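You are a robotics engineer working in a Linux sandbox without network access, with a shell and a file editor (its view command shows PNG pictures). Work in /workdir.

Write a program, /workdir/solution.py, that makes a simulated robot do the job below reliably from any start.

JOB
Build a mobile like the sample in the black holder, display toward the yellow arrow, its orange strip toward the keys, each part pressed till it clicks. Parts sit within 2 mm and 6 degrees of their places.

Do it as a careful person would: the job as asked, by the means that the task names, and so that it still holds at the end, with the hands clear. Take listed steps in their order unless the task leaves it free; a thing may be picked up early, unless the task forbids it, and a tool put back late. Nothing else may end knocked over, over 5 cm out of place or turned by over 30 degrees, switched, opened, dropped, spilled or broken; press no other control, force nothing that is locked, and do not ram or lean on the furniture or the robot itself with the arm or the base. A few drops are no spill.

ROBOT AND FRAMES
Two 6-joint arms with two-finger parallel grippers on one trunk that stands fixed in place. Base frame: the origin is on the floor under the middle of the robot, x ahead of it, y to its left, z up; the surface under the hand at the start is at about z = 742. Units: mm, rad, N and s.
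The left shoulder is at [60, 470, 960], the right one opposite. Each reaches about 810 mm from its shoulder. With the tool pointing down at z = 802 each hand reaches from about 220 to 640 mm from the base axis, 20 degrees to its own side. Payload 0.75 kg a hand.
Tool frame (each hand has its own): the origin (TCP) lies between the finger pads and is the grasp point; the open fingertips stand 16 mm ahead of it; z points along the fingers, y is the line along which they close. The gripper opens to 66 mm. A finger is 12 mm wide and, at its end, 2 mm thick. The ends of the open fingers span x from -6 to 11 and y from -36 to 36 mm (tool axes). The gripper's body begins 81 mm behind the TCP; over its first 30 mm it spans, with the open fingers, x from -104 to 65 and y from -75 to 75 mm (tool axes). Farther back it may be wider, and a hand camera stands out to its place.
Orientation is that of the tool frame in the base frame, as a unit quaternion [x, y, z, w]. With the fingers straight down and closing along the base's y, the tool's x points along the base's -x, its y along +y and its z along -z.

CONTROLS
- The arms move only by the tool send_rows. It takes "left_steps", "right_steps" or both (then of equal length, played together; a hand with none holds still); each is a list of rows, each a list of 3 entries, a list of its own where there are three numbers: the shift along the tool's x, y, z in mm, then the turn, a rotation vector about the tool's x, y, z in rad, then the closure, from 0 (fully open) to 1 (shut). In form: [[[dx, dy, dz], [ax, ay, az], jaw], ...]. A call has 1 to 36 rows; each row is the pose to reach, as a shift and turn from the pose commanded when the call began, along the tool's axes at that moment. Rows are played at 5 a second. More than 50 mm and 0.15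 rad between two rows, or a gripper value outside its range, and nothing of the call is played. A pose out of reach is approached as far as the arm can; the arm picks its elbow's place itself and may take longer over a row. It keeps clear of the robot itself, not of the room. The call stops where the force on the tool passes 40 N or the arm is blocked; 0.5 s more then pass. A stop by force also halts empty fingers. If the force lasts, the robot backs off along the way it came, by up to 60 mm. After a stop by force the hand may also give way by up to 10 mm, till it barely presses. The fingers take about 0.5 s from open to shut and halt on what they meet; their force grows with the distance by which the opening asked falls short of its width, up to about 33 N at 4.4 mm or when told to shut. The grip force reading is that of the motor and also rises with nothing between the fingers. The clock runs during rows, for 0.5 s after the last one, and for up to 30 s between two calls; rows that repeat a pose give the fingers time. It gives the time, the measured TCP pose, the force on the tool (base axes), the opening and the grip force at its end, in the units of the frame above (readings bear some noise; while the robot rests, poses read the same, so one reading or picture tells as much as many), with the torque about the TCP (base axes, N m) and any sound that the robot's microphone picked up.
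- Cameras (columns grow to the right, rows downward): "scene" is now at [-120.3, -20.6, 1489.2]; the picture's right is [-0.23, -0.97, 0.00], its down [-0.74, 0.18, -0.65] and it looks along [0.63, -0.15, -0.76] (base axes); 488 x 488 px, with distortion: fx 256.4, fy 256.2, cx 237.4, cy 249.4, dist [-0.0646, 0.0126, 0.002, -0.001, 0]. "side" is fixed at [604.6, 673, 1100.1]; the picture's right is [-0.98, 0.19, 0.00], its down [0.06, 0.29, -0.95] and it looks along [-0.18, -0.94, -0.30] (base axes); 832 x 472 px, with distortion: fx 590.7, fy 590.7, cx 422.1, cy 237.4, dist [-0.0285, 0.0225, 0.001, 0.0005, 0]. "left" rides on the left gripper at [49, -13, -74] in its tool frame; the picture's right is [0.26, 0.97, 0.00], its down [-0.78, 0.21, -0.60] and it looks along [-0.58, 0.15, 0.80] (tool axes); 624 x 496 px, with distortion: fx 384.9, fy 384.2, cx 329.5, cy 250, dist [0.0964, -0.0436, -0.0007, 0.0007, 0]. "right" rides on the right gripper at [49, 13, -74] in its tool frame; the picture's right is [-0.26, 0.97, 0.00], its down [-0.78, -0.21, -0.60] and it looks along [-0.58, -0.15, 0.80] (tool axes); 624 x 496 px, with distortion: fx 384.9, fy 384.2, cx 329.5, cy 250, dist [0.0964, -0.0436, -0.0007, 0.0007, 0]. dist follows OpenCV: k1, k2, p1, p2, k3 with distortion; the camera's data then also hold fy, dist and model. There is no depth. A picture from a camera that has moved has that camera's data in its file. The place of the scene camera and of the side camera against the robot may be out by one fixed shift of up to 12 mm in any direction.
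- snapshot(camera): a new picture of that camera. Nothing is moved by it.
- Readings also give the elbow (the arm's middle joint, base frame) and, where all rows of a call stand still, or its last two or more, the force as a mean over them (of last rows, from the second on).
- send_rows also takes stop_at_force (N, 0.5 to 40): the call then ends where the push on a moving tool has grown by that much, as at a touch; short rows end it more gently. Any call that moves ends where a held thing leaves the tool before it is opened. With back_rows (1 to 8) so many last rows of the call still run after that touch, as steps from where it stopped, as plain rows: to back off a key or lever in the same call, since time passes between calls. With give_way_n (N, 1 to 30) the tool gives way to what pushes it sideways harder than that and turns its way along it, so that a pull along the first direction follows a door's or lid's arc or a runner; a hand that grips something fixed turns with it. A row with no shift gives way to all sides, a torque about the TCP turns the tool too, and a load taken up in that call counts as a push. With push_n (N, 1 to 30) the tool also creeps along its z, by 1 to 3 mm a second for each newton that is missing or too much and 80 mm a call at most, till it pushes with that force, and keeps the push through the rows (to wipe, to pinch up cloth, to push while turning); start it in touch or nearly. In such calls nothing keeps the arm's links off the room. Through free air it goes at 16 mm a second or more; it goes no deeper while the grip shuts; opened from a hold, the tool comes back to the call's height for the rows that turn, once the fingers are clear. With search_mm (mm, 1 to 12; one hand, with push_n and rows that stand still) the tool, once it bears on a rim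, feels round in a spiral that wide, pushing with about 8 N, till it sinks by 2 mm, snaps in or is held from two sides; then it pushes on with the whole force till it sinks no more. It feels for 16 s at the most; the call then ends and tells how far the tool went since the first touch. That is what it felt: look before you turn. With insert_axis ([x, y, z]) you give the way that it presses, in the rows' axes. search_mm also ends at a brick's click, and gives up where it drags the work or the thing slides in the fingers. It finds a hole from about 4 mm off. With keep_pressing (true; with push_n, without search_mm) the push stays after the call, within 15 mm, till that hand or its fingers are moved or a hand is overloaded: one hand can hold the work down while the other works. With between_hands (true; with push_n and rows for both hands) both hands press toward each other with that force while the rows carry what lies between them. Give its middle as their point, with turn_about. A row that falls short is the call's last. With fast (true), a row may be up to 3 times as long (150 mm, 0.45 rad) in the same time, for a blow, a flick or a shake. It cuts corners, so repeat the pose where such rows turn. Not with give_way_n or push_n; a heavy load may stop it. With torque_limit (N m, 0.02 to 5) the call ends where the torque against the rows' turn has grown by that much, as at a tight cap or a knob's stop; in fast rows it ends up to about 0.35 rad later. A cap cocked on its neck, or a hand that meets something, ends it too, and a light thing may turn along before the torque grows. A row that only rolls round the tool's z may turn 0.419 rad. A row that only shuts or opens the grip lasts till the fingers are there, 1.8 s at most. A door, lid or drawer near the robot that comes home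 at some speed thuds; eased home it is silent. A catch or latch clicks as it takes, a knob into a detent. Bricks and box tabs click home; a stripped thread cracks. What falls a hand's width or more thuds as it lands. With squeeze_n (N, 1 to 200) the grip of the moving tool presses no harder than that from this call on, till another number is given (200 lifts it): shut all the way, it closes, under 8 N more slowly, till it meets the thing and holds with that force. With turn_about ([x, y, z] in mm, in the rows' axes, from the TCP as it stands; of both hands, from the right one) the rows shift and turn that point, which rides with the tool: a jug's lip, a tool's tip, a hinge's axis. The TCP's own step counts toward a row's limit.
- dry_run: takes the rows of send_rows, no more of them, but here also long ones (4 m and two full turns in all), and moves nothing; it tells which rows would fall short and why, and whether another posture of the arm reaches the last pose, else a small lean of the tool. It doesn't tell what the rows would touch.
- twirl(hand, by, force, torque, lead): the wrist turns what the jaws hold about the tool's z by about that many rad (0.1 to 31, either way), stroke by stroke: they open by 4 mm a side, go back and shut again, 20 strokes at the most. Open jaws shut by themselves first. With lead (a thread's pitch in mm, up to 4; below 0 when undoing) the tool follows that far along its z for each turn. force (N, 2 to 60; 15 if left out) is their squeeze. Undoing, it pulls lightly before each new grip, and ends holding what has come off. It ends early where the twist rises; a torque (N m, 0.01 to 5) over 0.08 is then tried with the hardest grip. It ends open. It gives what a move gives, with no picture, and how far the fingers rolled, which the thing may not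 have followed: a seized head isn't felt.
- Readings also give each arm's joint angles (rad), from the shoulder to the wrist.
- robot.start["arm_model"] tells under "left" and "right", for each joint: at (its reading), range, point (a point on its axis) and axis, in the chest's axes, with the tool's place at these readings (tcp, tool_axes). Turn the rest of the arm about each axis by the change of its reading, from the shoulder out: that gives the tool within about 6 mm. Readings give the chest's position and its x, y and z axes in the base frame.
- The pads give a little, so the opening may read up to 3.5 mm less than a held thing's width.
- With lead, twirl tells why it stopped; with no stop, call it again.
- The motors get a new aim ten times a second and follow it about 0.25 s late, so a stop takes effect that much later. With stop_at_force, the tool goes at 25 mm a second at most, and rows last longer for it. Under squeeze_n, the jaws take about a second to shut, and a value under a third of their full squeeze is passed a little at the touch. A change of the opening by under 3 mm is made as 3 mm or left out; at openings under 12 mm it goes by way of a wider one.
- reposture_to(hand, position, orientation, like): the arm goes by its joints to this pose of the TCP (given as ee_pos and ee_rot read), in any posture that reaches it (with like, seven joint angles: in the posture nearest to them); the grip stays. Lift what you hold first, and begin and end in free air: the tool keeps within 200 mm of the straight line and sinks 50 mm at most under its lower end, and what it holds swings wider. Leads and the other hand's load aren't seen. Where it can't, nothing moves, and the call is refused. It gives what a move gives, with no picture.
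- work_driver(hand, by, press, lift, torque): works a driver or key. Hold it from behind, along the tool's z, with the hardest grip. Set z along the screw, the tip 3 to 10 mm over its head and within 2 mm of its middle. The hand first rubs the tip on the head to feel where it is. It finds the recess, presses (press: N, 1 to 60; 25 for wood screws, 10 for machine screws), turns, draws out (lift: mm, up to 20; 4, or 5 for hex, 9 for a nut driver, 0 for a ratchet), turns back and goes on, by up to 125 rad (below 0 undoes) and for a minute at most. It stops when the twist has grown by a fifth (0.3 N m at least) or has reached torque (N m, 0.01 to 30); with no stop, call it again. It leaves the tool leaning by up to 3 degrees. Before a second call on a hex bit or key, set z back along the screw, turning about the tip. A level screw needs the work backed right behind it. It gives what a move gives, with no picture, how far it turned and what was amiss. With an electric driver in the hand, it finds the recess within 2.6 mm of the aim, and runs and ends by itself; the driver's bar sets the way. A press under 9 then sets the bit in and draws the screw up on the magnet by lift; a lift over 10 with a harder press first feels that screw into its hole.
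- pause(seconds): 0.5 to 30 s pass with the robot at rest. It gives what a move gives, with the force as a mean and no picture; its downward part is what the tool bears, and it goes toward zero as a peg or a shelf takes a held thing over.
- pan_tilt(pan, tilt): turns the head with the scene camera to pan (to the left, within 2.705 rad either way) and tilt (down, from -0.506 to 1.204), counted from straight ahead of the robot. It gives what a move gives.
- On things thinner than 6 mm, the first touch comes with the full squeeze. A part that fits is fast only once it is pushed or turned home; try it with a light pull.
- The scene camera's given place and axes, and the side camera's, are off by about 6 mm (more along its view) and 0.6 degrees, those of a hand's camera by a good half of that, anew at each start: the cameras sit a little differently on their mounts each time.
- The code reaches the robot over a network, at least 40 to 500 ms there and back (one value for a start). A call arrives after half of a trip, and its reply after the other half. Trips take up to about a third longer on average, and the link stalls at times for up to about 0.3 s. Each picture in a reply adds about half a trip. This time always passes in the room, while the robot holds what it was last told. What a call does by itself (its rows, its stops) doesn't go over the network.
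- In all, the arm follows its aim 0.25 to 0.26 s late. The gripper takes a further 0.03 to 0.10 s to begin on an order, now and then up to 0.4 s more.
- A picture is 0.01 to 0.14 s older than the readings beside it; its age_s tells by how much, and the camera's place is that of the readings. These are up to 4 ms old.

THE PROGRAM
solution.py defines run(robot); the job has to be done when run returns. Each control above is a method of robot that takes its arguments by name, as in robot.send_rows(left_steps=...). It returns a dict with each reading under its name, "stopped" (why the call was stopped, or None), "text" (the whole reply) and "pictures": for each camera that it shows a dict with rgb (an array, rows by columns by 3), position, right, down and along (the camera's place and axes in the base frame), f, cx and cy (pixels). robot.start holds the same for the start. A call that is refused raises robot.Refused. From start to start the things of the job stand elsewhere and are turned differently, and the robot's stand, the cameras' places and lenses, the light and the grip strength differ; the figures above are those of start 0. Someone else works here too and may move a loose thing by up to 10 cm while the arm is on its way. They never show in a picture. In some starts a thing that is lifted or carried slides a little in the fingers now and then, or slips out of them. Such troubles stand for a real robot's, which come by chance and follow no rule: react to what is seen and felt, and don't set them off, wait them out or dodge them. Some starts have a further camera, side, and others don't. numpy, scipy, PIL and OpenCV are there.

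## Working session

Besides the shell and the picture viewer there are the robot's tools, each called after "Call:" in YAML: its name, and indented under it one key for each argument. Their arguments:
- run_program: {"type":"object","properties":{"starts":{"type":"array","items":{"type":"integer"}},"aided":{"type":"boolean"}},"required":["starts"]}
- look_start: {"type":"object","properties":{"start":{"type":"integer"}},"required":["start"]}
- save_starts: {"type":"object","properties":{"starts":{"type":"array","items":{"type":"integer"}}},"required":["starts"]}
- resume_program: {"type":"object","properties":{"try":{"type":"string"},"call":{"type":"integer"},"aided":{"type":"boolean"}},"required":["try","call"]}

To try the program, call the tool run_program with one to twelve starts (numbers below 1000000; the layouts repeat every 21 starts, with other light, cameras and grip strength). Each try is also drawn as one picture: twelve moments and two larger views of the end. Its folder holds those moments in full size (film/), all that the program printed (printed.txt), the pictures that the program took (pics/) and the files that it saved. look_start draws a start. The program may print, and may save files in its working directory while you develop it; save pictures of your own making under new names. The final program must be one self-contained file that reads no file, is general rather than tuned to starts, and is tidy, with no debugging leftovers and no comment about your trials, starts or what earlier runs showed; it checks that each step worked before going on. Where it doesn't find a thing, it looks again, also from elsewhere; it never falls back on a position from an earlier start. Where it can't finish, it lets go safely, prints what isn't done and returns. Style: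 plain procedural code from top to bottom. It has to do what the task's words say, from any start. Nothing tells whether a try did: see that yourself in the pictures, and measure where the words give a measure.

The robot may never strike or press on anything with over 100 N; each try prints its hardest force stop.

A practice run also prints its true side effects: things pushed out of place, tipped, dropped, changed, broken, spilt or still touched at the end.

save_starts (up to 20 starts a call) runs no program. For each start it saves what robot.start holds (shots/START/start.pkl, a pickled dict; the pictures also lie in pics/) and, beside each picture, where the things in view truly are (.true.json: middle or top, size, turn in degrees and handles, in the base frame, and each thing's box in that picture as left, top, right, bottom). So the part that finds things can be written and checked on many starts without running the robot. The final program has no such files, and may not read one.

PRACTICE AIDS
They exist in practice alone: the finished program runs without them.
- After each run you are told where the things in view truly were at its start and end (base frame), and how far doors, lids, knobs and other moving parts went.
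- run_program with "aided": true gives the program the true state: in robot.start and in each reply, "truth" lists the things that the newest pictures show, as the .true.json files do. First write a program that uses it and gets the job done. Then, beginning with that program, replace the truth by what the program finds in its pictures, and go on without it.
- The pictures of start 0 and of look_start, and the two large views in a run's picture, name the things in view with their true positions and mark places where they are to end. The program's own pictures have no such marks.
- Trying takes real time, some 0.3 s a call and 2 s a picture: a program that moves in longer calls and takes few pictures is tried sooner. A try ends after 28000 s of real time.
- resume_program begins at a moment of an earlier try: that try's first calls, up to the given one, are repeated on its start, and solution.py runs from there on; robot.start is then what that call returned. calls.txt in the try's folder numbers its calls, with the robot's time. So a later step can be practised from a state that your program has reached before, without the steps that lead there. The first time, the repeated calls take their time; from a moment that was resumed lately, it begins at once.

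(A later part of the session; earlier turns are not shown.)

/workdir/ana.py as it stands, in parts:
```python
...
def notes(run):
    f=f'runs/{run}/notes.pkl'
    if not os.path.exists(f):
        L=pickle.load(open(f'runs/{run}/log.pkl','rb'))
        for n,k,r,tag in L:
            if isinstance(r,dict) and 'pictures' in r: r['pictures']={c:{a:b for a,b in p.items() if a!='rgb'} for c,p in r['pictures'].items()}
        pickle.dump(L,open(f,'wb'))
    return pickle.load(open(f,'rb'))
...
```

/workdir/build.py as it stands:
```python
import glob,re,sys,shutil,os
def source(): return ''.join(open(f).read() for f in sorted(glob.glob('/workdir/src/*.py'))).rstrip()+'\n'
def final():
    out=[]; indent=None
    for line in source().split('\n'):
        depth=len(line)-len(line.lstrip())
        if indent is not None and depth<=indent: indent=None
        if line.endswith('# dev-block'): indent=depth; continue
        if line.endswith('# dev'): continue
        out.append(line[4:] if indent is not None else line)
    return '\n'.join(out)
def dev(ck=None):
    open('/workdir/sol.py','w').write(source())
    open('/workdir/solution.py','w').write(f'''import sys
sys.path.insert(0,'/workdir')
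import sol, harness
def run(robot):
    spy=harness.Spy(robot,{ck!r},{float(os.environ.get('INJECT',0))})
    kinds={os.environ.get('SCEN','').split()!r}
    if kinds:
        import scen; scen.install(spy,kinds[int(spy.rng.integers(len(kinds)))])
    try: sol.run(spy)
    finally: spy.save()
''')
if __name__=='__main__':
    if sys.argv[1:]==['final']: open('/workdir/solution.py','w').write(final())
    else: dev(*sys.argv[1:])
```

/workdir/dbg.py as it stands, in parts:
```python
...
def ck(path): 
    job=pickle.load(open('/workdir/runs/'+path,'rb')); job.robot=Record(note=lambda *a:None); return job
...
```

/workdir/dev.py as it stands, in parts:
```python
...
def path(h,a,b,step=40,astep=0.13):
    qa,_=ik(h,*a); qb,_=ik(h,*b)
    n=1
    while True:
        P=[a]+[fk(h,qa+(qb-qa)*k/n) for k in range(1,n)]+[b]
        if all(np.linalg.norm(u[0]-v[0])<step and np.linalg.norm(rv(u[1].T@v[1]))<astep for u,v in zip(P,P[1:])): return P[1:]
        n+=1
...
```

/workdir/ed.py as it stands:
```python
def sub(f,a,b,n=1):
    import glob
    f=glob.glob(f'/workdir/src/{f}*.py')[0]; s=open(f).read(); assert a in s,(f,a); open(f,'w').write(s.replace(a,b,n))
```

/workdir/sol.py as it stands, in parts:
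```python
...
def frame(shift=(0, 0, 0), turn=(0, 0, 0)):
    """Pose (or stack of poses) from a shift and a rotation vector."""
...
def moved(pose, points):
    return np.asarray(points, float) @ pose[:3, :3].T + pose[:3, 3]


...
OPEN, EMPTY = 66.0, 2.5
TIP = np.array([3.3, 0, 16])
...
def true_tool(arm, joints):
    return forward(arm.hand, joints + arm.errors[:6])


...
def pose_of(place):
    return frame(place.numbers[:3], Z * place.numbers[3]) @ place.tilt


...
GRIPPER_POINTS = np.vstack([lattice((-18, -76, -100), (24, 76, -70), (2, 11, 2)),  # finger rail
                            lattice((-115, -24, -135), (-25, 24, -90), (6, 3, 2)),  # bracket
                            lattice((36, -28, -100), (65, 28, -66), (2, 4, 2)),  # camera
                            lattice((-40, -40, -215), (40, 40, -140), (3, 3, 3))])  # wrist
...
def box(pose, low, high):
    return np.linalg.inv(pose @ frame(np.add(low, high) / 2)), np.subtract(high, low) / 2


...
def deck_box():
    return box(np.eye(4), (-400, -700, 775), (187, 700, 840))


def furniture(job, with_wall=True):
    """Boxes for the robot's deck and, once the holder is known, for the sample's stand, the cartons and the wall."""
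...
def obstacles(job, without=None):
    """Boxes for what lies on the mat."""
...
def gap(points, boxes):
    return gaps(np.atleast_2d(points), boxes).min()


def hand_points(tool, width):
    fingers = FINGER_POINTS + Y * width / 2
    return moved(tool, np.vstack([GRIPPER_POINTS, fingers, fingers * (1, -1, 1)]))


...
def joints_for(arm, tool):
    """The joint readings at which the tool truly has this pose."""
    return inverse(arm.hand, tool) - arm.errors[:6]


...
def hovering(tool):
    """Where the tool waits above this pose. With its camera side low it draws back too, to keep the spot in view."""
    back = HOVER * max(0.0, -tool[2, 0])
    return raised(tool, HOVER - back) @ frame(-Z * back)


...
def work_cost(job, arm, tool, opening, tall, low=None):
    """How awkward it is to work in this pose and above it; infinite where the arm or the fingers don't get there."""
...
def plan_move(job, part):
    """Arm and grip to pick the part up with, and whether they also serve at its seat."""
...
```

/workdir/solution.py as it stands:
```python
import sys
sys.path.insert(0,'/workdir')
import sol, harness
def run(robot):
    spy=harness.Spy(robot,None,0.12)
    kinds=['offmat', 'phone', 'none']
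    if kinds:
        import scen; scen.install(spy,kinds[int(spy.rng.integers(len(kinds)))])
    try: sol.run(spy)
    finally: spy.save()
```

```bash
cd /workdir; cat > e1.py <<'E'
from ed import sub
sub('e','''def furniture(job, with_wall=True):
    """Boxes for the robot's deck and, once the holder is known, for the sample's stand, the cartons and the wall."""
    if not job.holder.place:
        return [deck_box()]
    holder = pose_of(job.holder.place)
    slope = holder @ frame((0, 150, 0), X * np.radians(52))
    return ([deck_box(), box(slope, (-48, 0, -90), (48, 178, 3)), box(slope, (-30, 28, 0), (30, 170, 18)),
             box(holder, (430, 115, -5), (900, 345, 170))] + [box(holder, (-900, 345, 0), (900, 900, 900))] * with_wall)
''','''def furniture(job, with_walls=True):
    """Boxes for the robot's deck and, once the holder is known, for the sample's stand, the cartons and the walls."""
    if not job.holder.place:
        return [deck_box()]
    holder = pose_of(job.holder.place)
    slope = holder @ frame((0, 150, 0), X * np.radians(52))
    walls = [box(holder, (SIDE_WALL, -900, 0), (900, 900, 900)), box(holder, (-900, BACK_WALL, 0), (900, 900, 900))]
    return [deck_box(), box(slope, (-48, 0, -90), (48, 178, 3)), box(slope, (-30, 28, 0), (30, 170, 18)),
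            box(holder, (430, 115, -5), (SIDE_WALL, BACK_WALL, 170))] + walls * with_walls
''')
sub('e','with_wall=False','with_walls=False'); sub('f','with_wall=False','with_walls=False')
sub('b','MAT_FRONT, MAT_SIDE, MAT_THICKNESS = -194.0, 400.0, 2.0\n','''
# The bench, in the frame of the holder that is screwed to it.
MAT_FRONT, MAT_SIDE, MAT_THICKNESS = -194.0, 400.0, 2.0
SIDE_WALL, BACK_WALL = 595.0, 345.0
''')
sub('f','MAT_FRONT - 20 < y < 345','MAT_FRONT - 20 < y < BACK_WALL')
sub('e','''def lift_needed(job, arm, joints):''','''def off_walls(job, arm, joints):
    """These joint readings with the wrist drawn in as far as the hand needs to pass the walls."""
    if not job.holder.place:
        return joints
    holder, tool = pose_of(job.holder.place), true_tool(arm, joints)
    farthest = moved(np.linalg.inv(holder) @ tool, GRIPPER_POINTS).max(0)[:2]
    excess = (farthest + 25 - (SIDE_WALL, BACK_WALL)).clip(0)
    return np.r_[joints_for(arm, frame(-holder[:3, :2] @ excess) @ tool)[:3], joints[3:]]


def lift_needed(job, arm, joints):''')
sub('e','''    path = np.linspace(arm.joints, goal, int(span.max()) + 2)
    lifts''','''    path = np.linspace(arm.joints, goal, int(span.max()) + 2)
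    for joints in path[1:-1]:
        joints[:] = off_walls(job, arm, joints)
    lifts''')
sub('e','''    farthest = moved(np.linalg.inv(holder) @ tool, GRIPPER_POINTS).max(0)[:2]
''','''    farthest = moved(np.linalg.inv(holder), hand_points(tool, OPEN)).max(0)[:2]
''')
sub('e','"""Go to these joint readings, lifting the arm at the shoulder wherever it would pass too low."""','"""Go to these joint readings, clear of the walls and lifted at the shoulder wherever the hand would be too low."""')
E
PYTHONPATH=. python e1.py; python build.py final; python lint.py; awk 'length>120{print FNR": "$0}' solution.py; cat > t82.py <<'E'
# replan the logged travels with the present code: wall margins
from rp import *
from ana import notes
for run,a,b in (('030_start302',1399,1402),('030_start302',1570,1573),('026_start4',679,682),('030_start311',860,866),('028_start122',549,555)):
    J=ck(run+'/ck_last.pkl'); H=np.linalg.inv(pose_of(J.holder.place)); i=0; w={}
    for n,k,r,tag in notes(run)[1:]:
        if isinstance(r,dict) and 'text' in r:
            i+=1
            if 'left_width' in r: rep=r
        elif n=='state' and a<=i<=b:
            arm=J.arms[r[0]]; P=hand_points(true_tool(arm,r[2]),rep[r[0]+'_width']); q=off_walls(J,arm,r[2]); Q=hand_points(true_tool(arm,q),66)
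            print(run,i,tag,moved(H,P).max(0)[:2].round(),moved(H,Q).max(0)[:2].round(),'deck',round(gap(P,[deck_box()]),1),'w',rep[r[0]+'_width'],rep[r[0]+'_ft_force'])
E
OPENBLAS_NUM_THREADS=1 python t82.py
```

```text
unused top: ['_', 'run']
030_start302 1399 # [597. 141.] [570. 139.] deck 298.0 w 66.1 [7.3, -1.8, 0.1]
030_start302 1400 # [621.  57.] [571.  55.] deck 226.7 w 66.1 [-5.1, 1.7, -1.2]
030_start302 1402 # [480. 137.] [480. 137.] deck 299.1 w 66.1 [-5.6, 0.3, 0.2]
030_start302 1571 # [619.  89.] [569.  86.] deck 304.2 w 66.1 [5.6, -1.3, 0.1]
030_start302 1572 # [ 611. -118.] [ 563. -118.] deck 153.9 w 66.1 [2.7, -1.6, 0.8]
026_start4 680 3 [-155.  356.] [-156.  313.] deck 221.3 w 66.0 [5.0, 0.2, -0.5]
026_start4 681 3 [-347.  290.] [-347.  290.] deck 87.4 w 66.0 [1.4, 0.4, -0.6]
030_start311 860 9 [93. 92.] [93. 92.] deck 115.7 w 65.9 [0.4, 0.3, -2.9]
030_start311 861 9 [125. 138.] [125. 138.] deck 196.3 w 65.9 [-2.3, -2.7, -0.9]
030_start311 863 5 [161.  -4.] [161.  -4.] deck -3.6 w 65.9 [-0.3, -0.9, 1.6]
030_start311 865 5 [159.  -3.] [159.  -3.] deck 10.0 w 26.1 [-1.9, -3.6, 1.7]
030_start311 866 5 [160.  -3.] [160.  -3.] deck 8.7 w 26.1 [-2.7, -3.5, 1.7]
028_start122 550 # [66.  4.] [66.  4.] deck 80.1 w 65.9 [3.1, 6.1, 0.0]
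028_start122 551 # [94. 15.] [94. 15.] deck 29.6 w 65.9 [2.5, 6.4, -1.8]
028_start122 552 # [109.  -9.] [109.  -9.] deck -5.1 w 65.9 [0.5, 2.1, 0.9]
028_start122 554 # [109.  -9.] [109.  -9.] deck 4.6 w 25.2 [-1.8, -4.0, 1.1]
028_start122 555 # [109.  -9.] [109.  -9.] deck 5.6 w 25.2 [-2.8, -3.8, 2.5]
```

```bash
cd /workdir; cat > t83.py <<'E'
# plans for parts near furniture
from rp import *
import glob
seen=set()
for run in sorted(glob.glob('runs/02[78]_*')):
    run=run[5:]; L=int(run.split('start')[1])%21
    if L in seen: continue
    seen.add(L); job=ck(run+'/ck_call.pkl') if __import__('os').path.exists(f'runs/{run}/ck_call.pkl') else None
    if not job: continue
    for p in job.parts.values():
        if p.place and not p.seated and gap(p.place.numbers[:3]+50*Z,furniture(job))<48:
            p.effort=0; a,g,d=plan_move(job,p); tool=pose_of(p.place)@g.tool
            print(L,p.name,p.place.numbers[:2].round(),a.hand,d,'lean %.2f skew %.2f cost %.2f'%(g.lean,g.skew,g.cost+work_cost(job,a,tool,g.opening,furniture(job),obstacles(job,p))),'work %.1f hover %.1f'%(gap(hand_points(tool,g.opening),furniture(job)),gap(hand_points(hovering(tool),66),furniture(job))),flush=True)
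E
OPENBLAS_NUM_THREADS=1 python t83.py; cat > e1.py <<'E'
from ed import sub
sub('g','''    elbow = min(joints[2], above[2])
    return (4 * max(0, 0.95 - elbow) ** 2 + 15 * max(0, 0.45 - elbow) + max(0, 0.7 - joints[4]) ** 2
            + 1 / room + (6 / headroom) ** 2)
''','''    elbow, open_room = min(joints[2], above[2]), gap(hand_points(hovering(tool), OPEN), tall)
    return (4 * max(0, 0.95 - elbow) ** 2 + 15 * max(0, 0.45 - elbow) + max(0, 0.7 - joints[4]) ** 2
            + 1 / room + (6 / headroom) ** 2 + 0.4 * max(0, 4 - open_room))
''')
E
PYTHONPATH=. python e1.py; echo; OPENBLAS_NUM_THREADS=1 python t83.py
```

```text
17 5 [209. -54.] right False lean 0.72 skew 0.20 cost 1.70 work 10.8 hover -4.6
17 0 [ 232. -281.] right True lean -0.45 skew 0.00 cost 0.84 work 13.1 hover 20.7
5 8 [613. -92.] right False lean 0.65 skew 0.00 cost 0.97 work 12.6 hover 25.0
7 1 [ 579. -430.] right False lean 0.45 skew 0.00 cost 0.42 work 15.5 hover 15.5
8 call [598. -73.] right False lean 0.56 skew 0.00 cost 0.89 work 16.3 hover 26.0
12 3 [604. -48.] right False lean 0.65 skew 0.00 cost 1.21 work 11.0 hover 7.4
13 end [ 600. -161.] right True lean 0.35 skew 0.00 cost 0.44 work 12.1 hover 18.7
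13 2 [ 559. -106.] right True lean 0.35 skew 0.00 cost 0.44 work 14.2 hover 25.8
14 6 [482. 133.] left True lean 0.14 skew 0.00 cost 0.23 work 17.7 hover 18.1
14 7 [229.  42.] right True lean 0.56 skew 0.00 cost 0.67 work 20.0 hover 17.9
14 0 [224. -12.] right False lean 0.56 skew 0.20 cost 1.26 work 13.5 hover 9.0
15 end [484. 150.] left False lean 0.14 skew 0.00 cost 0.13 work 21.0 hover 24.1
15 8 [220.  79.] left False lean 0.56 skew -0.20 cost 1.31 work 12.2 hover 5.9

17 5 [209. -54.] right False lean -0.45 skew 0.42 cost 2.35 work 9.0 hover 7.5
17 0 [ 232. -281.] right True lean -0.45 skew 0.00 cost 0.84 work 13.1 hover 20.7
5 8 [613. -92.] right False lean 0.65 skew 0.00 cost 0.97 work 12.6 hover 25.0
7 1 [ 579. -430.] right False lean 0.45 skew 0.00 cost 0.42 work 15.5 hover 15.5
8 call [598. -73.] right False lean 0.56 skew 0.00 cost 0.89 work 16.3 hover 26.0
12 3 [604. -48.] right False lean 0.65 skew 0.00 cost 1.21 work 11.0 hover 7.4
13 end [ 600. -161.] right True lean 0.35 skew 0.00 cost 0.44 work 12.1 hover 18.7
13 2 [ 559. -106.] right True lean 0.35 skew 0.00 cost 0.44 work 14.2 hover 25.8
14 6 [482. 133.] left True lean 0.14 skew 0.00 cost 0.23 work 17.7 hover 18.1
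14 7 [229.  42.] right True lean 0.56 skew 0.00 cost 0.67 work 20.0 hover 17.9
14 0 [224. -12.] right False lean 0.56 skew 0.20 cost 1.26 work 13.5 hover 9.0
15 end [484. 150.] left False lean 0.14 skew 0.00 cost 0.13 work 21.0 hover 24.1
15 8 [220.  79.] left False lean 0.56 skew -0.20 cost 1.31 work 12.2 hover 5.9
```

```bash
cd /workdir; python build.py; cat solution.py | tail -6
```

```text
    spy=harness.Spy(robot,None,0.0)
    kinds=[]
    if kinds:
        import scen; scen.install(spy,kinds[int(spy.rng.integers(len(kinds)))])
    try: sol.run(spy)
    finally: spy.save()
```

Call:
run_program:
  starts: [401,402,403,404,405,406,407,408,409,416,417,437]
  aided: true

```text
start 401: the program ran to its end; ended at 2013 s after 995 calls; force stops 0; side effects: none; picture: runs/031_start401/film.png
truly, at the start (base frame, mm): keypad phone body middle [396.0, 87.0, 749.0], turned 107.0 degrees; small display middle [552.0, 79.0, 755.0], turned -72.0 degrees; call keycap middle [468.0, -235.0, 745.0], turned -73.0 degrees; end keycap middle [571.0, -256.0, 745.0], turned 4.0 degrees; one keycap middle [350.0, -59.0, 745.0], turned -15.0 degrees; two keycap middle [633.0, -151.0, 745.0], turned -79.0 degrees; three keycap middle [416.0, -285.0, 745.0], turned 102.0 degrees; four keycap middle [427.0, -188.0, 745.0], turned -31.0 degrees; five keycap middle [423.0, -396.0, 745.0], turned -180.0 degrees; six keycap middle [512.0, -289.0, 745.0], turned -154.0 degrees; seven keycap middle [479.0, -183.0, 745.0], turned 85.0 degrees; eight keycap middle [605.0, 44.0, 745.0], turned -59.0 degrees; nine keycap middle [391.0, -193.0, 745.0], turned 111.0 degrees; star keycap middle [335.0, -382.0, 745.0], turned -177.0 degrees; zero keycap middle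 [462.0, -113.0, 745.0], turned 45.0 degrees; hash keycap middle [304.0, -9.0, 745.0], turned -135.0 degrees
truly, at the end (base frame, mm): keypad phone body middle [480.0, -30.0, 763.0], turned -90.0 degrees; small display middle [514.0, -30.0, 765.0], turned -90.0 degrees; call keycap middle [480.0, -14.0, 767.0], turned -90.0 degrees; end keycap middle [480.0, -47.0, 767.0], turned -90.0 degrees; one keycap middle [467.0, -14.0, 767.0], turned -90.0 degrees; two keycap middle [467.0, -30.0, 767.0], turned -88.0 degrees; three keycap middle [467.0, -47.0, 767.0], turned -92.0 degrees; four keycap middle [454.0, -14.0, 767.0], turned -89.0 degrees; five keycap middle [454.0, -30.0, 767.0], turned -90.0 degrees; six keycap middle [454.0, -47.0, 767.0], turned -90.0 degrees; seven keycap middle [441.0, -14.0, 767.0], turned -92.0 degrees; eight keycap middle [441.0, -30.0, 767.0], turned -90.0 degrees; nine keycap middle [441.0, -47.0, 767.0], turned -90.0 degrees; star keycap middle [428.0, -14.0, 767.0], turned -92.0 degrees; zero keycap middle [428.0, -30.0, 767.0], turned -90.0 degrees; hash keycap middle [428.0, -47.0, 767.0], turned -90.0 degrees
6: the 6 slipped out of the fingers
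calls 995 real 1641s cpu 164s

start 402: the program ran to its end; ended at 1960 s after 983 calls; force stops 0; side effects: none; picture: runs/031_start402/film.png
truly, at the start (base frame, mm): keypad phone body middle [273.0, 49.0, 749.0], turned -29.0 degrees; small display middle [429.0, 181.0, 755.0], turned -79.0 degrees; call keycap middle [415.0, -85.0, 745.0], turned -59.0 degrees; end keycap middle [325.0, -49.0, 745.0], turned -16.0 degrees; one keycap middle [539.0, 38.0, 745.0], turned 74.0 degrees; two keycap middle [296.0, -67.0, 745.0], turned -39.0 degrees; three keycap middle [559.0, -143.0, 745.0], turned 60.0 degrees; four keycap middle [540.0, -330.0, 745.0], turned 51.0 degrees; five keycap middle [607.0, -256.0, 745.0], turned -57.0 degrees; six keycap middle [588.0, 15.0, 745.0], turned -107.0 degrees; seven keycap middle [679.0, -134.0, 745.0], turned -9.0 degrees; eight keycap middle [389.0, -104.0, 745.0], turned -77.0 degrees; nine keycap middle [465.0, -225.0, 745.0], turned 127.0 degrees; star keycap middle [535.0, -240.0, 745.0], turned 44.0 degrees; zero keycap middle [515.0, -67.0, 745.0], turned -102.0 degrees; hash keycap middle [520.0, -151.0, 745.0], turned -29.0 degrees
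truly, at the end (base frame, mm): keypad phone body middle [432.0, 35.0, 763.0], turned -45.0 degrees; small display middle [456.0, 59.0, 765.0], turned -45.0 degrees; call keycap middle [420.0, 47.0, 767.0], turned -45.0 degrees; end keycap middle [443.0, 23.0, 767.0], turned -45.0 degrees; one keycap middle [411.0, 38.0, 767.0], turned -44.0 degrees; two keycap middle [422.0, 26.0, 767.0], turned -45.0 degrees; three keycap middle [434.0, 14.0, 767.0], turned -44.0 degrees; four keycap middle [401.0, 28.0, 767.0], turned -45.0 degrees; five keycap middle [413.0, 17.0, 767.0], turned -45.0 degrees; six keycap middle [425.0, 5.0, 767.0], turned -45.0 degrees; seven keycap middle [392.0, 19.0, 767.0], turned -45.0 degrees; eight keycap middle [404.0, 7.0, 767.0], turned -45.0 degrees; nine keycap middle [416.0, -4.0, 767.0], turned -45.0 degrees; star keycap middle [383.0, 10.0, 767.0], turned -46.0 degrees; zero keycap middle [395.0, -2.0, 767.0], turned -45.0 degrees; hash keycap middle [407.0, -13.0, 767.0], turned -45.0 degrees
*: the * slipped out of the fingers
calls 983 real 1594s cpu 179s

start 403: the program ran to its end; ended at 1986 s after 1160 calls; force stops 0; side effects: none; picture: runs/031_start403/film.png
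truly, at the start (base frame, mm): keypad phone body middle [269.0, 134.0, 749.0], turned -43.0 degrees; small display middle [371.0, 256.0, 755.0], turned -51.0 degrees; call keycap middle [572.0, 116.0, 745.0], turned -113.0 degrees; end keycap middle [501.0, 68.0, 745.0], turned 15.0 degrees; one keycap middle [622.0, -193.0, 745.0], turned -37.0 degrees; two keycap middle [653.0, 175.0, 745.0], turned -36.0 degrees; three keycap middle [426.0, -56.0, 745.0], turned 174.0 degrees; four keycap middle [540.0, -187.0, 745.0], turned 99.0 degrees; five keycap middle [358.0, -41.0, 745.0], turned 69.0 degrees; six keycap middle [477.0, -82.0, 745.0], turned -49.0 degrees; seven keycap middle [469.0, -29.0, 745.0], turned 45.0 degrees; eight keycap middle [632.0, 30.0, 745.0], turned -42.0 degrees; nine keycap middle [457.0, 247.0, 745.0], turned -100.0 degrees; star keycap middle [613.0, -62.0, 745.0], turned -153.0 degrees; zero keycap middle [323.0, 25.0, 745.0], turned 97.0 degrees; hash keycap middle [454.0, -180.0, 745.0], turned -31.0 degrees
truly, at the end (base frame, mm): keypad phone body middle [431.0, 106.0, 763.0], turned -45.0 degrees; small display middle [455.0, 130.0, 765.0], turned -45.0 degrees; call keycap middle [420.0, 117.0, 767.0], turned -45.0 degrees; end keycap middle [443.0, 94.0, 767.0], turned -45.0 degrees; one keycap middle [411.0, 108.0, 767.0], turned -44.0 degrees; two keycap middle [422.0, 97.0, 767.0], turned -45.0 degrees; three keycap middle [434.0, 85.0, 767.0], turned -46.0 degrees; four keycap middle [401.0, 99.0, 767.0], turned -45.0 degrees; five keycap middle [413.0, 87.0, 767.0], turned -45.0 degrees; six keycap middle [425.0, 76.0, 767.0], turned -45.0 degrees; seven keycap middle [392.0, 90.0, 767.0], turned -45.0 degrees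; eight keycap middle [404.0, 78.0, 767.0], turned -45.0 degrees; nine keycap middle [416.0, 66.0, 767.0], turned -45.0 degrees; star keycap middle [383.0, 81.0, 767.0], turned -45.0 degrees; zero keycap middle [395.0, 69.0, 767.0], turned -44.0 degrees; hash keycap middle [406.0, 57.0, 767.0], turned -45.0 degrees
#: the # slipped out of the fingers
7: the 7 slipped out of the fingers
5: the 5 slipped out of the fingers
calls 1160 real 1694s cpu 224s

start 404: the program ran to its end; ended at 1764 s after 971 calls; force stops 0; side effects: none; picture: runs/031_start404/film.png
truly, at the start (base frame, mm): keypad phone body middle [421.0, 103.0, 749.0], turned -80.0 degrees; small display middle [634.0, 70.0, 755.0], turned -87.0 degrees; call keycap middle [441.0, -361.0, 745.0], turned 55.0 degrees; end keycap middle [594.0, -162.0, 745.0], turned -140.0 degrees; one keycap middle [548.0, -413.0, 745.0], turned -82.0 degrees; two keycap middle [343.0, -188.0, 745.0], turned -95.0 degrees; three keycap middle [542.0, -99.0, 745.0], turned -21.0 degrees; four keycap middle [386.0, -119.0, 745.0], turned -105.0 degrees; five keycap middle [528.0, -251.0, 745.0], turned -38.0 degrees; six keycap middle [593.0, -226.0, 745.0], turned -142.0 degrees; seven keycap middle [324.0, -152.0, 745.0], turned 34.0 degrees; eight keycap middle [612.0, -91.0, 745.0], turned 150.0 degrees; nine keycap middle [348.0, 12.0, 745.0], turned -21.0 degrees; star keycap middle [464.0, -237.0, 745.0], turned 100.0 degrees; zero keycap middle [553.0, 70.0, 745.0], turned -143.0 degrees; hash keycap middle [458.0, -113.0, 745.0], turned 125.0 degrees
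truly, at the end (base frame, mm): keypad phone body middle [480.0, -30.0, 763.0], turned -90.0 degrees; small display middle [514.0, -30.0, 765.0], turned -90.0 degrees; call keycap middle [480.0, -13.0, 767.0], turned -90.0 degrees; end keycap middle [480.0, -47.0, 767.0], turned -90.0 degrees; one keycap middle [467.0, -13.0, 767.0], turned -90.0 degrees; two keycap middle [467.0, -30.0, 767.0], turned -89.0 degrees; three keycap middle [467.0, -47.0, 767.0], turned -90.0 degrees; four keycap middle [454.0, -13.0, 767.0], turned -91.0 degrees; five keycap middle [454.0, -30.0, 767.0], turned -90.0 degrees; six keycap middle [454.0, -47.0, 767.0], turned -90.0 degrees; seven keycap middle [441.0, -13.0, 767.0], turned -90.0 degrees; eight keycap middle [441.0, -30.0, 767.0], turned -90.0 degrees; nine keycap middle [441.0, -47.0, 767.0], turned -90.0 degrees; star keycap middle [428.0, -13.0, 767.0], turned -90.0 degrees; zero keycap middle [428.0, -30.0, 767.0], turned -88.0 degrees; hash keycap middle [428.0, -47.0, 767.0], turned -90.0 degrees
calls 971 real 1520s cpu 167s

start 405: the program ran to its end; ended at 1557 s after 940 calls; force stops 0; side effects: none; picture: runs/031_start405/film.png
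truly, at the start (base frame, mm): keypad phone body middle [368.0, 104.0, 749.0], turned -89.0 degrees; small display middle [525.0, 101.0, 755.0], turned -96.0 degrees; call keycap middle [565.0, -113.0, 745.0], turned 112.0 degrees; end keycap middle [303.0, -18.0, 745.0], turned -9.0 degrees; one keycap middle [382.0, -385.0, 745.0], turned 55.0 degrees; two keycap middle [419.0, -255.0, 745.0], turned 48.0 degrees; three keycap middle [325.0, -228.0, 745.0], turned 166.0 degrees; four keycap middle [369.0, -315.0, 745.0], turned 25.0 degrees; five keycap middle [604.0, -124.0, 745.0], turned -140.0 degrees; six keycap middle [466.0, -207.0, 745.0], turned 30.0 degrees; seven keycap middle [504.0, -166.0, 745.0], turned -150.0 degrees; eight keycap middle [522.0, -300.0, 745.0], turned -128.0 degrees; nine keycap middle [340.0, -38.0, 745.0], turned -81.0 degrees; star keycap middle [641.0, -324.0, 745.0], turned 1.0 degrees; zero keycap middle [404.0, -115.0, 745.0], turned -48.0 degrees; hash keycap middle [302.0, -160.0, 745.0], turned 56.0 degrees
truly, at the end (base frame, mm): keypad phone body middle [480.0, -30.0, 763.0], turned -90.0 degrees; small display middle [514.0, -30.0, 765.0], turned -90.0 degrees; call keycap middle [480.0, -14.0, 767.0], turned -90.0 degrees; end keycap middle [480.0, -47.0, 767.0], turned -90.0 degrees; one keycap middle [467.0, -14.0, 767.0], turned -91.0 degrees; two keycap middle [467.0, -30.0, 767.0], turned -90.0 degrees; three keycap middle [467.0, -47.0, 767.0], turned -90.0 degrees; four keycap middle [454.0, -14.0, 767.0], turned -89.0 degrees; five keycap middle [454.0, -30.0, 767.0], turned -90.0 degrees; six keycap middle [454.0, -47.0, 767.0], turned -89.0 degrees; seven keycap middle [441.0, -14.0, 767.0], turned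 -90.0 degrees; eight keycap middle [441.0, -30.0, 767.0], turned -90.0 degrees; nine keycap middle [441.0, -47.0, 767.0], turned -89.0 degrees; star keycap middle [428.0, -14.0, 767.0], turned -89.0 degrees; zero keycap middle [428.0, -30.0, 767.0], turned -90.0 degrees; hash keycap middle [428.0, -47.0, 767.0], turned -89.0 degrees
calls 940 real 1438s cpu 170s

start 406: the program ran to its end; ended at 1684 s after 873 calls; force stops 0; side effects: none; picture: runs/031_start406/film.png
truly, at the start (base frame, mm): keypad phone body middle [376.0, 62.0, 749.0], turned -80.0 degrees; small display middle [560.0, 117.0, 755.0], turned -108.0 degrees; call keycap middle [484.0, -251.0, 745.0], turned -127.0 degrees; end keycap middle [527.0, -288.0, 745.0], turned -68.0 degrees; one keycap middle [580.0, -424.0, 745.0], turned 33.0 degrees; two keycap middle [549.0, -240.0, 745.0], turned -85.0 degrees; four keycap middle [411.0, -114.0, 745.0], turned -160.0 degrees; five keycap middle [351.0, -185.0, 745.0], turned 15.0 degrees; six keycap middle [480.0, -126.0, 745.0], turned -73.0 degrees; seven keycap middle [392.0, -152.0, 745.0], turned 97.0 degrees; eight keycap middle [487.0, -340.0, 745.0], turned 46.0 degrees; nine keycap middle [407.0, -262.0, 745.0], turned -76.0 degrees; star keycap middle [364.0, -62.0, 745.0], turned 17.0 degrees; zero keycap middle [336.0, -360.0, 745.0], turned -50.0 degrees; hash keycap middle [579.0, -166.0, 745.0], turned -146.0 degrees; red front cover middle [410.0, 221.0, 745.0], turned -96.0 degrees
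truly, at the end (base frame, mm): keypad phone body middle [480.0, -30.0, 763.0], turned -90.0 degrees; small display middle [514.0, -30.0, 765.0], turned -91.0 degrees; call keycap middle [480.0, -14.0, 767.0], turned -89.0 degrees; end keycap middle [480.0, -47.0, 767.0], turned -90.0 degrees; one keycap middle [467.0, -14.0, 767.0], turned -90.0 degrees; two keycap middle [467.0, -30.0, 767.0], turned -90.0 degrees; three keycap middle [467.0, -47.0, 767.0], turned -90.0 degrees; four keycap middle [454.0, -14.0, 767.0], turned -90.0 degrees; five keycap middle [454.0, -30.0, 767.0], turned -90.0 degrees; six keycap middle [454.0, -47.0, 767.0], turned -90.0 degrees; seven keycap middle [441.0, -14.0, 767.0], turned -89.0 degrees; eight keycap middle [441.0, -30.0, 767.0], turned -90.0 degrees; nine keycap middle [441.0, -47.0, 767.0], turned -90.0 degrees; star keycap middle [428.0, -14.0, 767.0], turned -90.0 degrees; zero keycap middle [428.0, -30.0, 767.0], turned -90.0 degrees; hash keycap middle [428.0, -47.0, 767.0], turned -90.0 degrees
calls 873 real 1438s cpu 147s

start 407: the program ran to its end; ended at 2015 s after 1044 calls; force stops 0; side effects: none; picture: runs/031_start407/film.png
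truly, at the start (base frame, mm): keypad phone body middle [379.0, 112.0, 749.0], turned -108.0 degrees; small display middle [531.0, 151.0, 755.0], turned -128.0 degrees; call keycap middle [594.0, -77.0, 745.0], turned 148.0 degrees; end keycap middle [324.0, -239.0, 745.0], turned -169.0 degrees; one keycap middle [432.0, -117.0, 745.0], turned 13.0 degrees; two keycap middle [442.0, -385.0, 745.0], turned -173.0 degrees; three keycap middle [314.0, -270.0, 745.0], turned -100.0 degrees; four keycap middle [351.0, -86.0, 745.0], turned 65.0 degrees; five keycap middle [363.0, -182.0, 745.0], turned -169.0 degrees; six keycap middle [396.0, -321.0, 745.0], turned 69.0 degrees; seven keycap middle [494.0, -167.0, 745.0], turned -143.0 degrees; eight keycap middle [479.0, -206.0, 745.0], turned 76.0 degrees; nine keycap middle [475.0, -416.0, 745.0], turned -117.0 degrees; star keycap middle [335.0, -37.0, 745.0], turned 63.0 degrees; zero keycap middle [346.0, -397.0, 745.0], turned 107.0 degrees; hash keycap middle [297.0, -162.0, 745.0], turned 124.0 degrees
truly, at the end (base frame, mm): keypad phone body middle [480.0, -30.0, 763.0], turned -90.0 degrees; small display middle [514.0, -30.0, 765.0], turned -90.0 degrees; call keycap middle [480.0, -14.0, 767.0], turned -90.0 degrees; end keycap middle [480.0, -47.0, 767.0], turned -90.0 degrees; one keycap middle [467.0, -14.0, 767.0], turned -90.0 degrees; two keycap middle [467.0, -30.0, 767.0], turned -90.0 degrees; three keycap middle [467.0, -47.0, 767.0], turned -89.0 degrees; four keycap middle [454.0, -14.0, 767.0], turned -90.0 degrees; five keycap middle [454.0, -30.0, 767.0], turned -90.0 degrees; six keycap middle [454.0, -47.0, 767.0], turned -90.0 degrees; seven keycap middle [441.0, -14.0, 767.0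], turned -90.0 degrees; eight keycap middle [441.0, -30.0, 767.0], turned -90.0 degrees; nine keycap middle [441.0, -47.0, 767.0], turned -90.0 degrees; star keycap middle [428.0, -14.0, 767.0], turned -90.0 degrees; zero keycap middle [428.0, -30.0, 767.0], turned -90.0 degrees; hash keycap middle [428.0, -47.0, 767.0], turned -90.0 degrees
2: the fingers missed the 2
calls 1044 real 1663s cpu 208s

start 408: the program ran to its end; ended at 1847 s after 1067 calls; force stops 0; side effects: none; picture: runs/031_start408/film.png
truly, at the start (base frame, mm): keypad phone body middle [372.0, 111.0, 749.0], turned -86.0 degrees; small display middle [530.0, 147.0, 755.0], turned -81.0 degrees; call keycap middle [486.0, -126.0, 745.0], turned 3.0 degrees; end keycap middle [522.0, -209.0, 745.0], turned -36.0 degrees; one keycap middle [518.0, -138.0, 745.0], turned 145.0 degrees; two keycap middle [569.0, 38.0, 745.0], turned 118.0 degrees; three keycap middle [419.0, 44.0, 745.0], turned -45.0 degrees; four keycap middle [352.0, -231.0, 745.0], turned -118.0 degrees; five keycap middle [538.0, -315.0, 745.0], turned 63.0 degrees; six keycap middle [611.0, -334.0, 745.0], turned -64.0 degrees; seven keycap middle [365.0, -49.0, 745.0], turned 115.0 degrees; eight keycap middle [581.0, -68.0, 745.0], turned 66.0 degrees; nine keycap middle [424.0, -229.0, 745.0], turned -130.0 degrees; star keycap middle [575.0, -193.0, 745.0], turned 172.0 degrees; zero keycap middle [481.0, -246.0, 745.0], turned -104.0 degrees; hash keycap middle [363.0, 38.0, 745.0], turned 5.0 degrees
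truly, at the end (base frame, mm): keypad phone body middle [480.0, -30.0, 763.0], turned -90.0 degrees; small display middle [514.0, -30.0, 765.0], turned -90.0 degrees; call keycap middle [480.0, -14.0, 767.0], turned -91.0 degrees; end keycap middle [480.0, -47.0, 767.0], turned -90.0 degrees; one keycap middle [467.0, -14.0, 767.0], turned -90.0 degrees; two keycap middle [467.0, -30.0, 767.0], turned -89.0 degrees; three keycap middle [467.0, -47.0, 767.0], turned -91.0 degrees; four keycap middle [454.0, -14.0, 767.0], turned -90.0 degrees; five keycap middle [454.0, -30.0, 767.0], turned -90.0 degrees; six keycap middle [454.0, -47.0, 767.0], turned -90.0 degrees; seven keycap middle [441.0, -14.0, 767.0], turned -89.0 degrees; eight keycap middle [441.0, -30.0, 767.0], turned -89.0 degrees; nine keycap middle [441.0, -47.0, 767.0], turned -91.0 degrees; star keycap middle [428.0, -14.0, 767.0], turned -90.0 degrees; zero keycap middle [428.0, -30.0, 767.0], turned -90.0 degrees; hash keycap middle [428.0, -47.0, 767.0], turned -90.0 degrees
display: the display slipped out of the fingers
7: the fingers missed the 7
calls 1067 real 1605s cpu 179s

start 409: the program ran to its end; ended at 2063 s after 973 calls; force stops 0; side effects: none; picture: runs/031_start409/film.png
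truly, at the start (base frame, mm): keypad phone body middle [364.0, 93.0, 749.0], turned -83.0 degrees; small display middle [471.0, 94.0, 755.0], turned -93.0 degrees; call keycap middle [297.0, 9.0, 745.0], turned -46.0 degrees; end keycap middle [587.0, -251.0, 745.0], turned 167.0 degrees; one keycap middle [431.0, -150.0, 745.0], turned 158.0 degrees; two keycap middle [536.0, -137.0, 745.0], turned 81.0 degrees; three keycap middle [406.0, -111.0, 745.0], turned 51.0 degrees; four keycap middle [461.0, -326.0, 745.0], turned -179.0 degrees; five keycap middle [372.0, -291.0, 745.0], turned -10.0 degrees; six keycap middle [420.0, -356.0, 745.0], turned 50.0 degrees; seven keycap middle [342.0, -132.0, 745.0], turned 122.0 degrees; eight keycap middle [466.0, -104.0, 745.0], turned 23.0 degrees; nine keycap middle [467.0, -154.0, 745.0], turned -147.0 degrees; star keycap middle [477.0, -270.0, 745.0], turned 90.0 degrees; zero keycap middle [332.0, -89.0, 745.0], turned -58.0 degrees; hash keycap middle [591.0, -128.0, 745.0], turned 161.0 degrees
truly, at the end (base frame, mm): keypad phone body middle [480.0, -30.0, 763.0], turned -90.0 degrees; small display middle [514.0, -30.0, 765.0], turned -90.0 degrees; call keycap middle [480.0, -14.0, 767.0], turned -90.0 degrees; end keycap middle [480.0, -47.0, 767.0], turned -90.0 degrees; one keycap middle [467.0, -14.0, 767.0], turned -90.0 degrees; two keycap middle [467.0, -30.0, 767.0], turned -89.0 degrees; three keycap middle [467.0, -47.0, 767.0], turned -92.0 degrees; four keycap middle [454.0, -14.0, 767.0], turned -88.0 degrees; five keycap middle [454.0, -30.0, 767.0], turned -90.0 degrees; six keycap middle [454.0, -47.0, 767.0], turned -90.0 degrees; seven keycap middle [441.0, -14.0, 767.0], turned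 -92.0 degrees; eight keycap middle [441.0, -30.0, 767.0], turned -90.0 degrees; nine keycap middle [441.0, -47.0, 767.0], turned -91.0 degrees; star keycap middle [428.0, -14.0, 767.0], turned -91.0 degrees; zero keycap middle [428.0, -30.0, 767.0], turned -90.0 degrees; hash keycap middle [428.0, -47.0, 767.0], turned -90.0 degrees
calls 973 real 1630s cpu 162s

start 416: the program ran to its end; ended at 1520 s after 907 calls; force stops 0; side effects: none; picture: runs/031_start416/film.png
truly, at the start (base frame, mm): keypad phone body middle [344.0, 88.0, 749.0], turned 104.0 degrees; small display middle [500.0, 103.0, 755.0], turned -54.0 degrees; call keycap middle [398.0, -178.0, 745.0], turned 128.0 degrees; end keycap middle [455.0, -318.0, 745.0], turned 122.0 degrees; one keycap middle [371.0, -237.0, 745.0], turned 32.0 degrees; two keycap middle [248.0, 46.0, 745.0], turned -40.0 degrees; three keycap middle [382.0, -114.0, 745.0], turned -84.0 degrees; four keycap middle [259.0, -156.0, 745.0], turned -82.0 degrees; five keycap middle [205.0, -57.0, 745.0], turned 135.0 degrees; six keycap middle [249.0, -2.0, 745.0], turned 148.0 degrees; seven keycap middle [350.0, -272.0, 745.0], turned 57.0 degrees; eight keycap middle [292.0, -124.0, 745.0], turned -121.0 degrees; nine keycap middle [450.0, -259.0, 745.0], turned -14.0 degrees; star keycap middle [524.0, -145.0, 745.0], turned 23.0 degrees; zero keycap middle [225.0, -284.0, 745.0], turned 54.0 degrees; hash keycap middle [446.0, 33.0, 745.0], turned -164.0 degrees
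truly, at the end (base frame, mm): keypad phone body middle [380.0, -30.0, 763.0], turned -90.0 degrees; small display middle [414.0, -30.0, 765.0], turned -89.0 degrees; call keycap middle [380.0, -13.0, 767.0], turned -91.0 degrees; end keycap middle [380.0, -46.0, 767.0], turned -91.0 degrees; one keycap middle [367.0, -13.0, 767.0], turned -90.0 degrees; two keycap middle [367.0, -30.0, 767.0], turned -91.0 degrees; three keycap middle [367.0, -46.0, 767.0], turned -90.0 degrees; four keycap middle [354.0, -13.0, 767.0], turned -90.0 degrees; five keycap middle [354.0, -30.0, 767.0], turned -90.0 degrees; six keycap middle [354.0, -46.0, 767.0], turned -90.0 degrees; seven keycap middle [341.0, -13.0, 767.0], turned -89.0 degrees; eight keycap middle [341.0, -30.0, 767.0], turned -90.0 degrees; nine keycap middle [341.0, -46.0, 767.0], turned -91.0 degrees; star keycap middle [328.0, -13.0, 767.0], turned -89.0 degrees; zero keycap middle [328.0, -30.0, 767.0], turned -91.0 degrees; hash keycap middle [328.0, -46.0, 767.0], turned -90.0 degrees
calls 907 real 1422s cpu 165s

start 417: the program ran to its end; ended at 2850 s after 1590 calls; force stops 0; side effects: none; picture: runs/031_start417/film.png
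truly, at the start (base frame, mm): keypad phone body middle [305.0, 28.0, 749.0], turned -45.0 degrees; small display middle [387.0, 182.0, 755.0], turned -78.0 degrees; call keycap middle [428.0, -185.0, 745.0], turned 58.0 degrees; end keycap middle [524.0, -316.0, 745.0], turned -87.0 degrees; one keycap middle [541.0, -283.0, 745.0], turned 173.0 degrees; two keycap middle [469.0, 109.0, 745.0], turned -153.0 degrees; three keycap middle [480.0, -156.0, 745.0], turned -178.0 degrees; four keycap middle [566.0, -53.0, 745.0], turned 177.0 degrees; five keycap middle [520.0, -127.0, 745.0], turned 1.0 degrees; six keycap middle [611.0, -74.0, 745.0], turned 67.0 degrees; seven keycap middle [542.0, -152.0, 745.0], turned -52.0 degrees; eight keycap middle [619.0, -212.0, 745.0], turned 167.0 degrees; nine keycap middle [643.0, -154.0, 745.0], turned 127.0 degrees; star keycap middle [615.0, -385.0, 745.0], turned -71.0 degrees; zero keycap middle [506.0, -68.0, 745.0], turned -114.0 degrees; hash keycap middle [710.0, -198.0, 745.0], turned -106.0 degrees
truly, at the end (base frame, mm): keypad phone body middle [467.0, 0.0, 763.0], turned -45.0 degrees; small display middle [491.0, 24.0, 765.0], turned -45.0 degrees; call keycap middle [455.0, 12.0, 767.0], turned -46.0 degrees; end keycap middle [478.0, -12.0, 767.0], turned -44.0 degrees; one keycap middle [446.0, 2.0, 767.0], turned -45.0 degrees; two keycap middle [457.0, -9.0, 767.0], turned -45.0 degrees; three keycap middle [469.0, -21.0, 767.0], turned -46.0 degrees; four keycap middle [436.0, -7.0, 767.0], turned -45.0 degrees; five keycap middle [448.0, -19.0, 767.0], turned -44.0 degrees; six keycap middle [460.0, -30.0, 767.0], turned -45.0 degrees; seven keycap middle [427.0, -16.0, 767.0], turned -44.0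 degrees; eight keycap middle [439.0, -28.0, 767.0], turned -45.0 degrees; nine keycap middle [451.0, -39.0, 767.0], turned -46.0 degrees; star keycap middle [418.0, -25.0, 767.0], turned -45.0 degrees; zero keycap middle [430.0, -37.0, 767.0], turned -45.0 degrees; hash keycap middle [731.0, -154.0, 745.0], turned -114.0 degrees
#: the fingers missed the #
#: the fingers did not get down to the #
#: the fingers did not get down to the #
#: the fingers did not get down to the #
#: the fingers did not get down to the #
#: the fingers did not get down to the #
#: the fingers did not get down to the #
#: the fingers did not get down to the #
#: the fingers did not get down to the #
#: the fingers did not get down to the #
#: the fingers did not get down to the #
#: the fingers did not get down to the #
#: the fingers did not get down to the #
#: the fingers did not get down to the #
#: the fingers did not get down to the #
#: the fingers did not get down to the #
#: the fingers did not get down to the #
#: the fingers did not get down to the #
#: the fingers did not get down to the #
#: the fingers did not get down to the #
#: the fingers did not get down to the #
#: the fingers did not get down to the #
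#: the fingers did not get down to the #
#: the fingers did not get down to the #
#: the fingers did not get down to the #
#: the fingers did not get down to the #
#: the fingers did not get down to the #
#: the fingers did not get down to the #
#: the fingers did not get down to the #
#: the fingers did not get down to the #
Stopped: the # could not be fitted. Not fitted: #, cover
calls 1590 real 2156s cpu 370s

start 437: the program ran to its end; ended at 1541 s after 893 calls; force stops 0; side effects: none; picture: runs/031_start437/film.png
truly, at the start (base frame, mm): keypad phone body middle [344.0, 88.0, 749.0], turned 104.0 degrees; small display middle [500.0, 103.0, 755.0], turned -54.0 degrees; call keycap middle [398.0, -178.0, 745.0], turned 128.0 degrees; end keycap middle [455.0, -318.0, 745.0], turned 122.0 degrees; one keycap middle [371.0, -237.0, 745.0], turned 32.0 degrees; two keycap middle [248.0, 46.0, 745.0], turned -40.0 degrees; three keycap middle [382.0, -114.0, 745.0], turned -84.0 degrees; four keycap middle [259.0, -156.0, 745.0], turned -82.0 degrees; five keycap middle [205.0, -57.0, 745.0], turned 135.0 degrees; six keycap middle [249.0, -2.0, 745.0], turned 148.0 degrees; seven keycap middle [350.0, -272.0, 745.0], turned 57.0 degrees; eight keycap middle [292.0, -124.0, 745.0], turned -121.0 degrees; nine keycap middle [450.0, -259.0, 745.0], turned -14.0 degrees; star keycap middle [524.0, -145.0, 745.0], turned 23.0 degrees; zero keycap middle [225.0, -284.0, 745.0], turned 54.0 degrees; hash keycap middle [446.0, 33.0, 745.0], turned -164.0 degrees
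truly, at the end (base frame, mm): keypad phone body middle [380.0, -30.0, 763.0], turned -90.0 degrees; small display middle [414.0, -30.0, 765.0], turned -90.0 degrees; call keycap middle [380.0, -14.0, 767.0], turned -88.0 degrees; end keycap middle [380.0, -47.0, 767.0], turned -90.0 degrees; one keycap middle [367.0, -14.0, 767.0], turned -90.0 degrees; two keycap middle [367.0, -30.0, 767.0], turned -90.0 degrees; three keycap middle [367.0, -47.0, 767.0], turned -88.0 degrees; four keycap middle [354.0, -14.0, 767.0], turned -90.0 degrees; five keycap middle [354.0, -30.0, 767.0], turned -90.0 degrees; six keycap middle [354.0, -47.0, 767.0], turned -90.0 degrees; seven keycap middle [341.0, -14.0, 767.0], turned -89.0 degrees; eight keycap middle [341.0, -30.0, 767.0], turned -89.0 degrees; nine keycap middle [341.0, -47.0, 767.0], turned -92.0 degrees; star keycap middle [328.0, -14.0, 767.0], turned -90.0 degrees; zero keycap middle [328.0, -30.0, 767.0], turned -90.0 degrees; hash keycap middle [328.0, -47.0, 767.0], turned -90.0 degrees
calls 893 real 1392s cpu 153s
```

```bash
cd /workdir; cat > t84.py <<'E'
from ana import *
import pickle
run=sys.argv[1]; tagw=sys.argv[2]; a,b=int(sys.argv[4]),int(sys.argv[5]); i=0; last=None
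for n,k,r,tag in notes(run)[1:]:
    if isinstance(r,dict) and 'text' in r:
        i+=1; rep=r
        for t in r.get('truth',[]) or []:
            if t['name']==sys.argv[3] and (t['centre'],t['tilt'])!=last: last=(t['centre'],t['tilt']); print(i,n,'truth',t['centre'],t['yaw'],t['tilt'])
    elif tag==tagw and n=='plan' and i<b+200: print(i,n,r[:3],round(r[4],2),r[5].round(2),r[6][:3,3].round())
    elif tag==tagw and n=='grip' and a<=i<=b: print(i,n,r)
    elif tag==tagw and n=='state' and a<=i<=b: print(i,'tip',moved(r[1],TIP).round(1),'joints',r[2].round(3).tolist(),'cmd-j',((r[3]-r[2])*1000).round().tolist(),rep[r[0]+'_ft_force'],rep[r[0]+'_width'],'REACH' if 'out of reach' in rep['text'] else '')
E
OPENBLAS_NUM_THREADS=1 python t84.py 031_start417 '#' 'hash keycap' 0 0 | head -30
```

```text
1 reposture_to truth [710.0, -198.0, 745.0] -106.0 0
503 send_rows truth [731.0, -154.0, 745.0] -114.0 0
```

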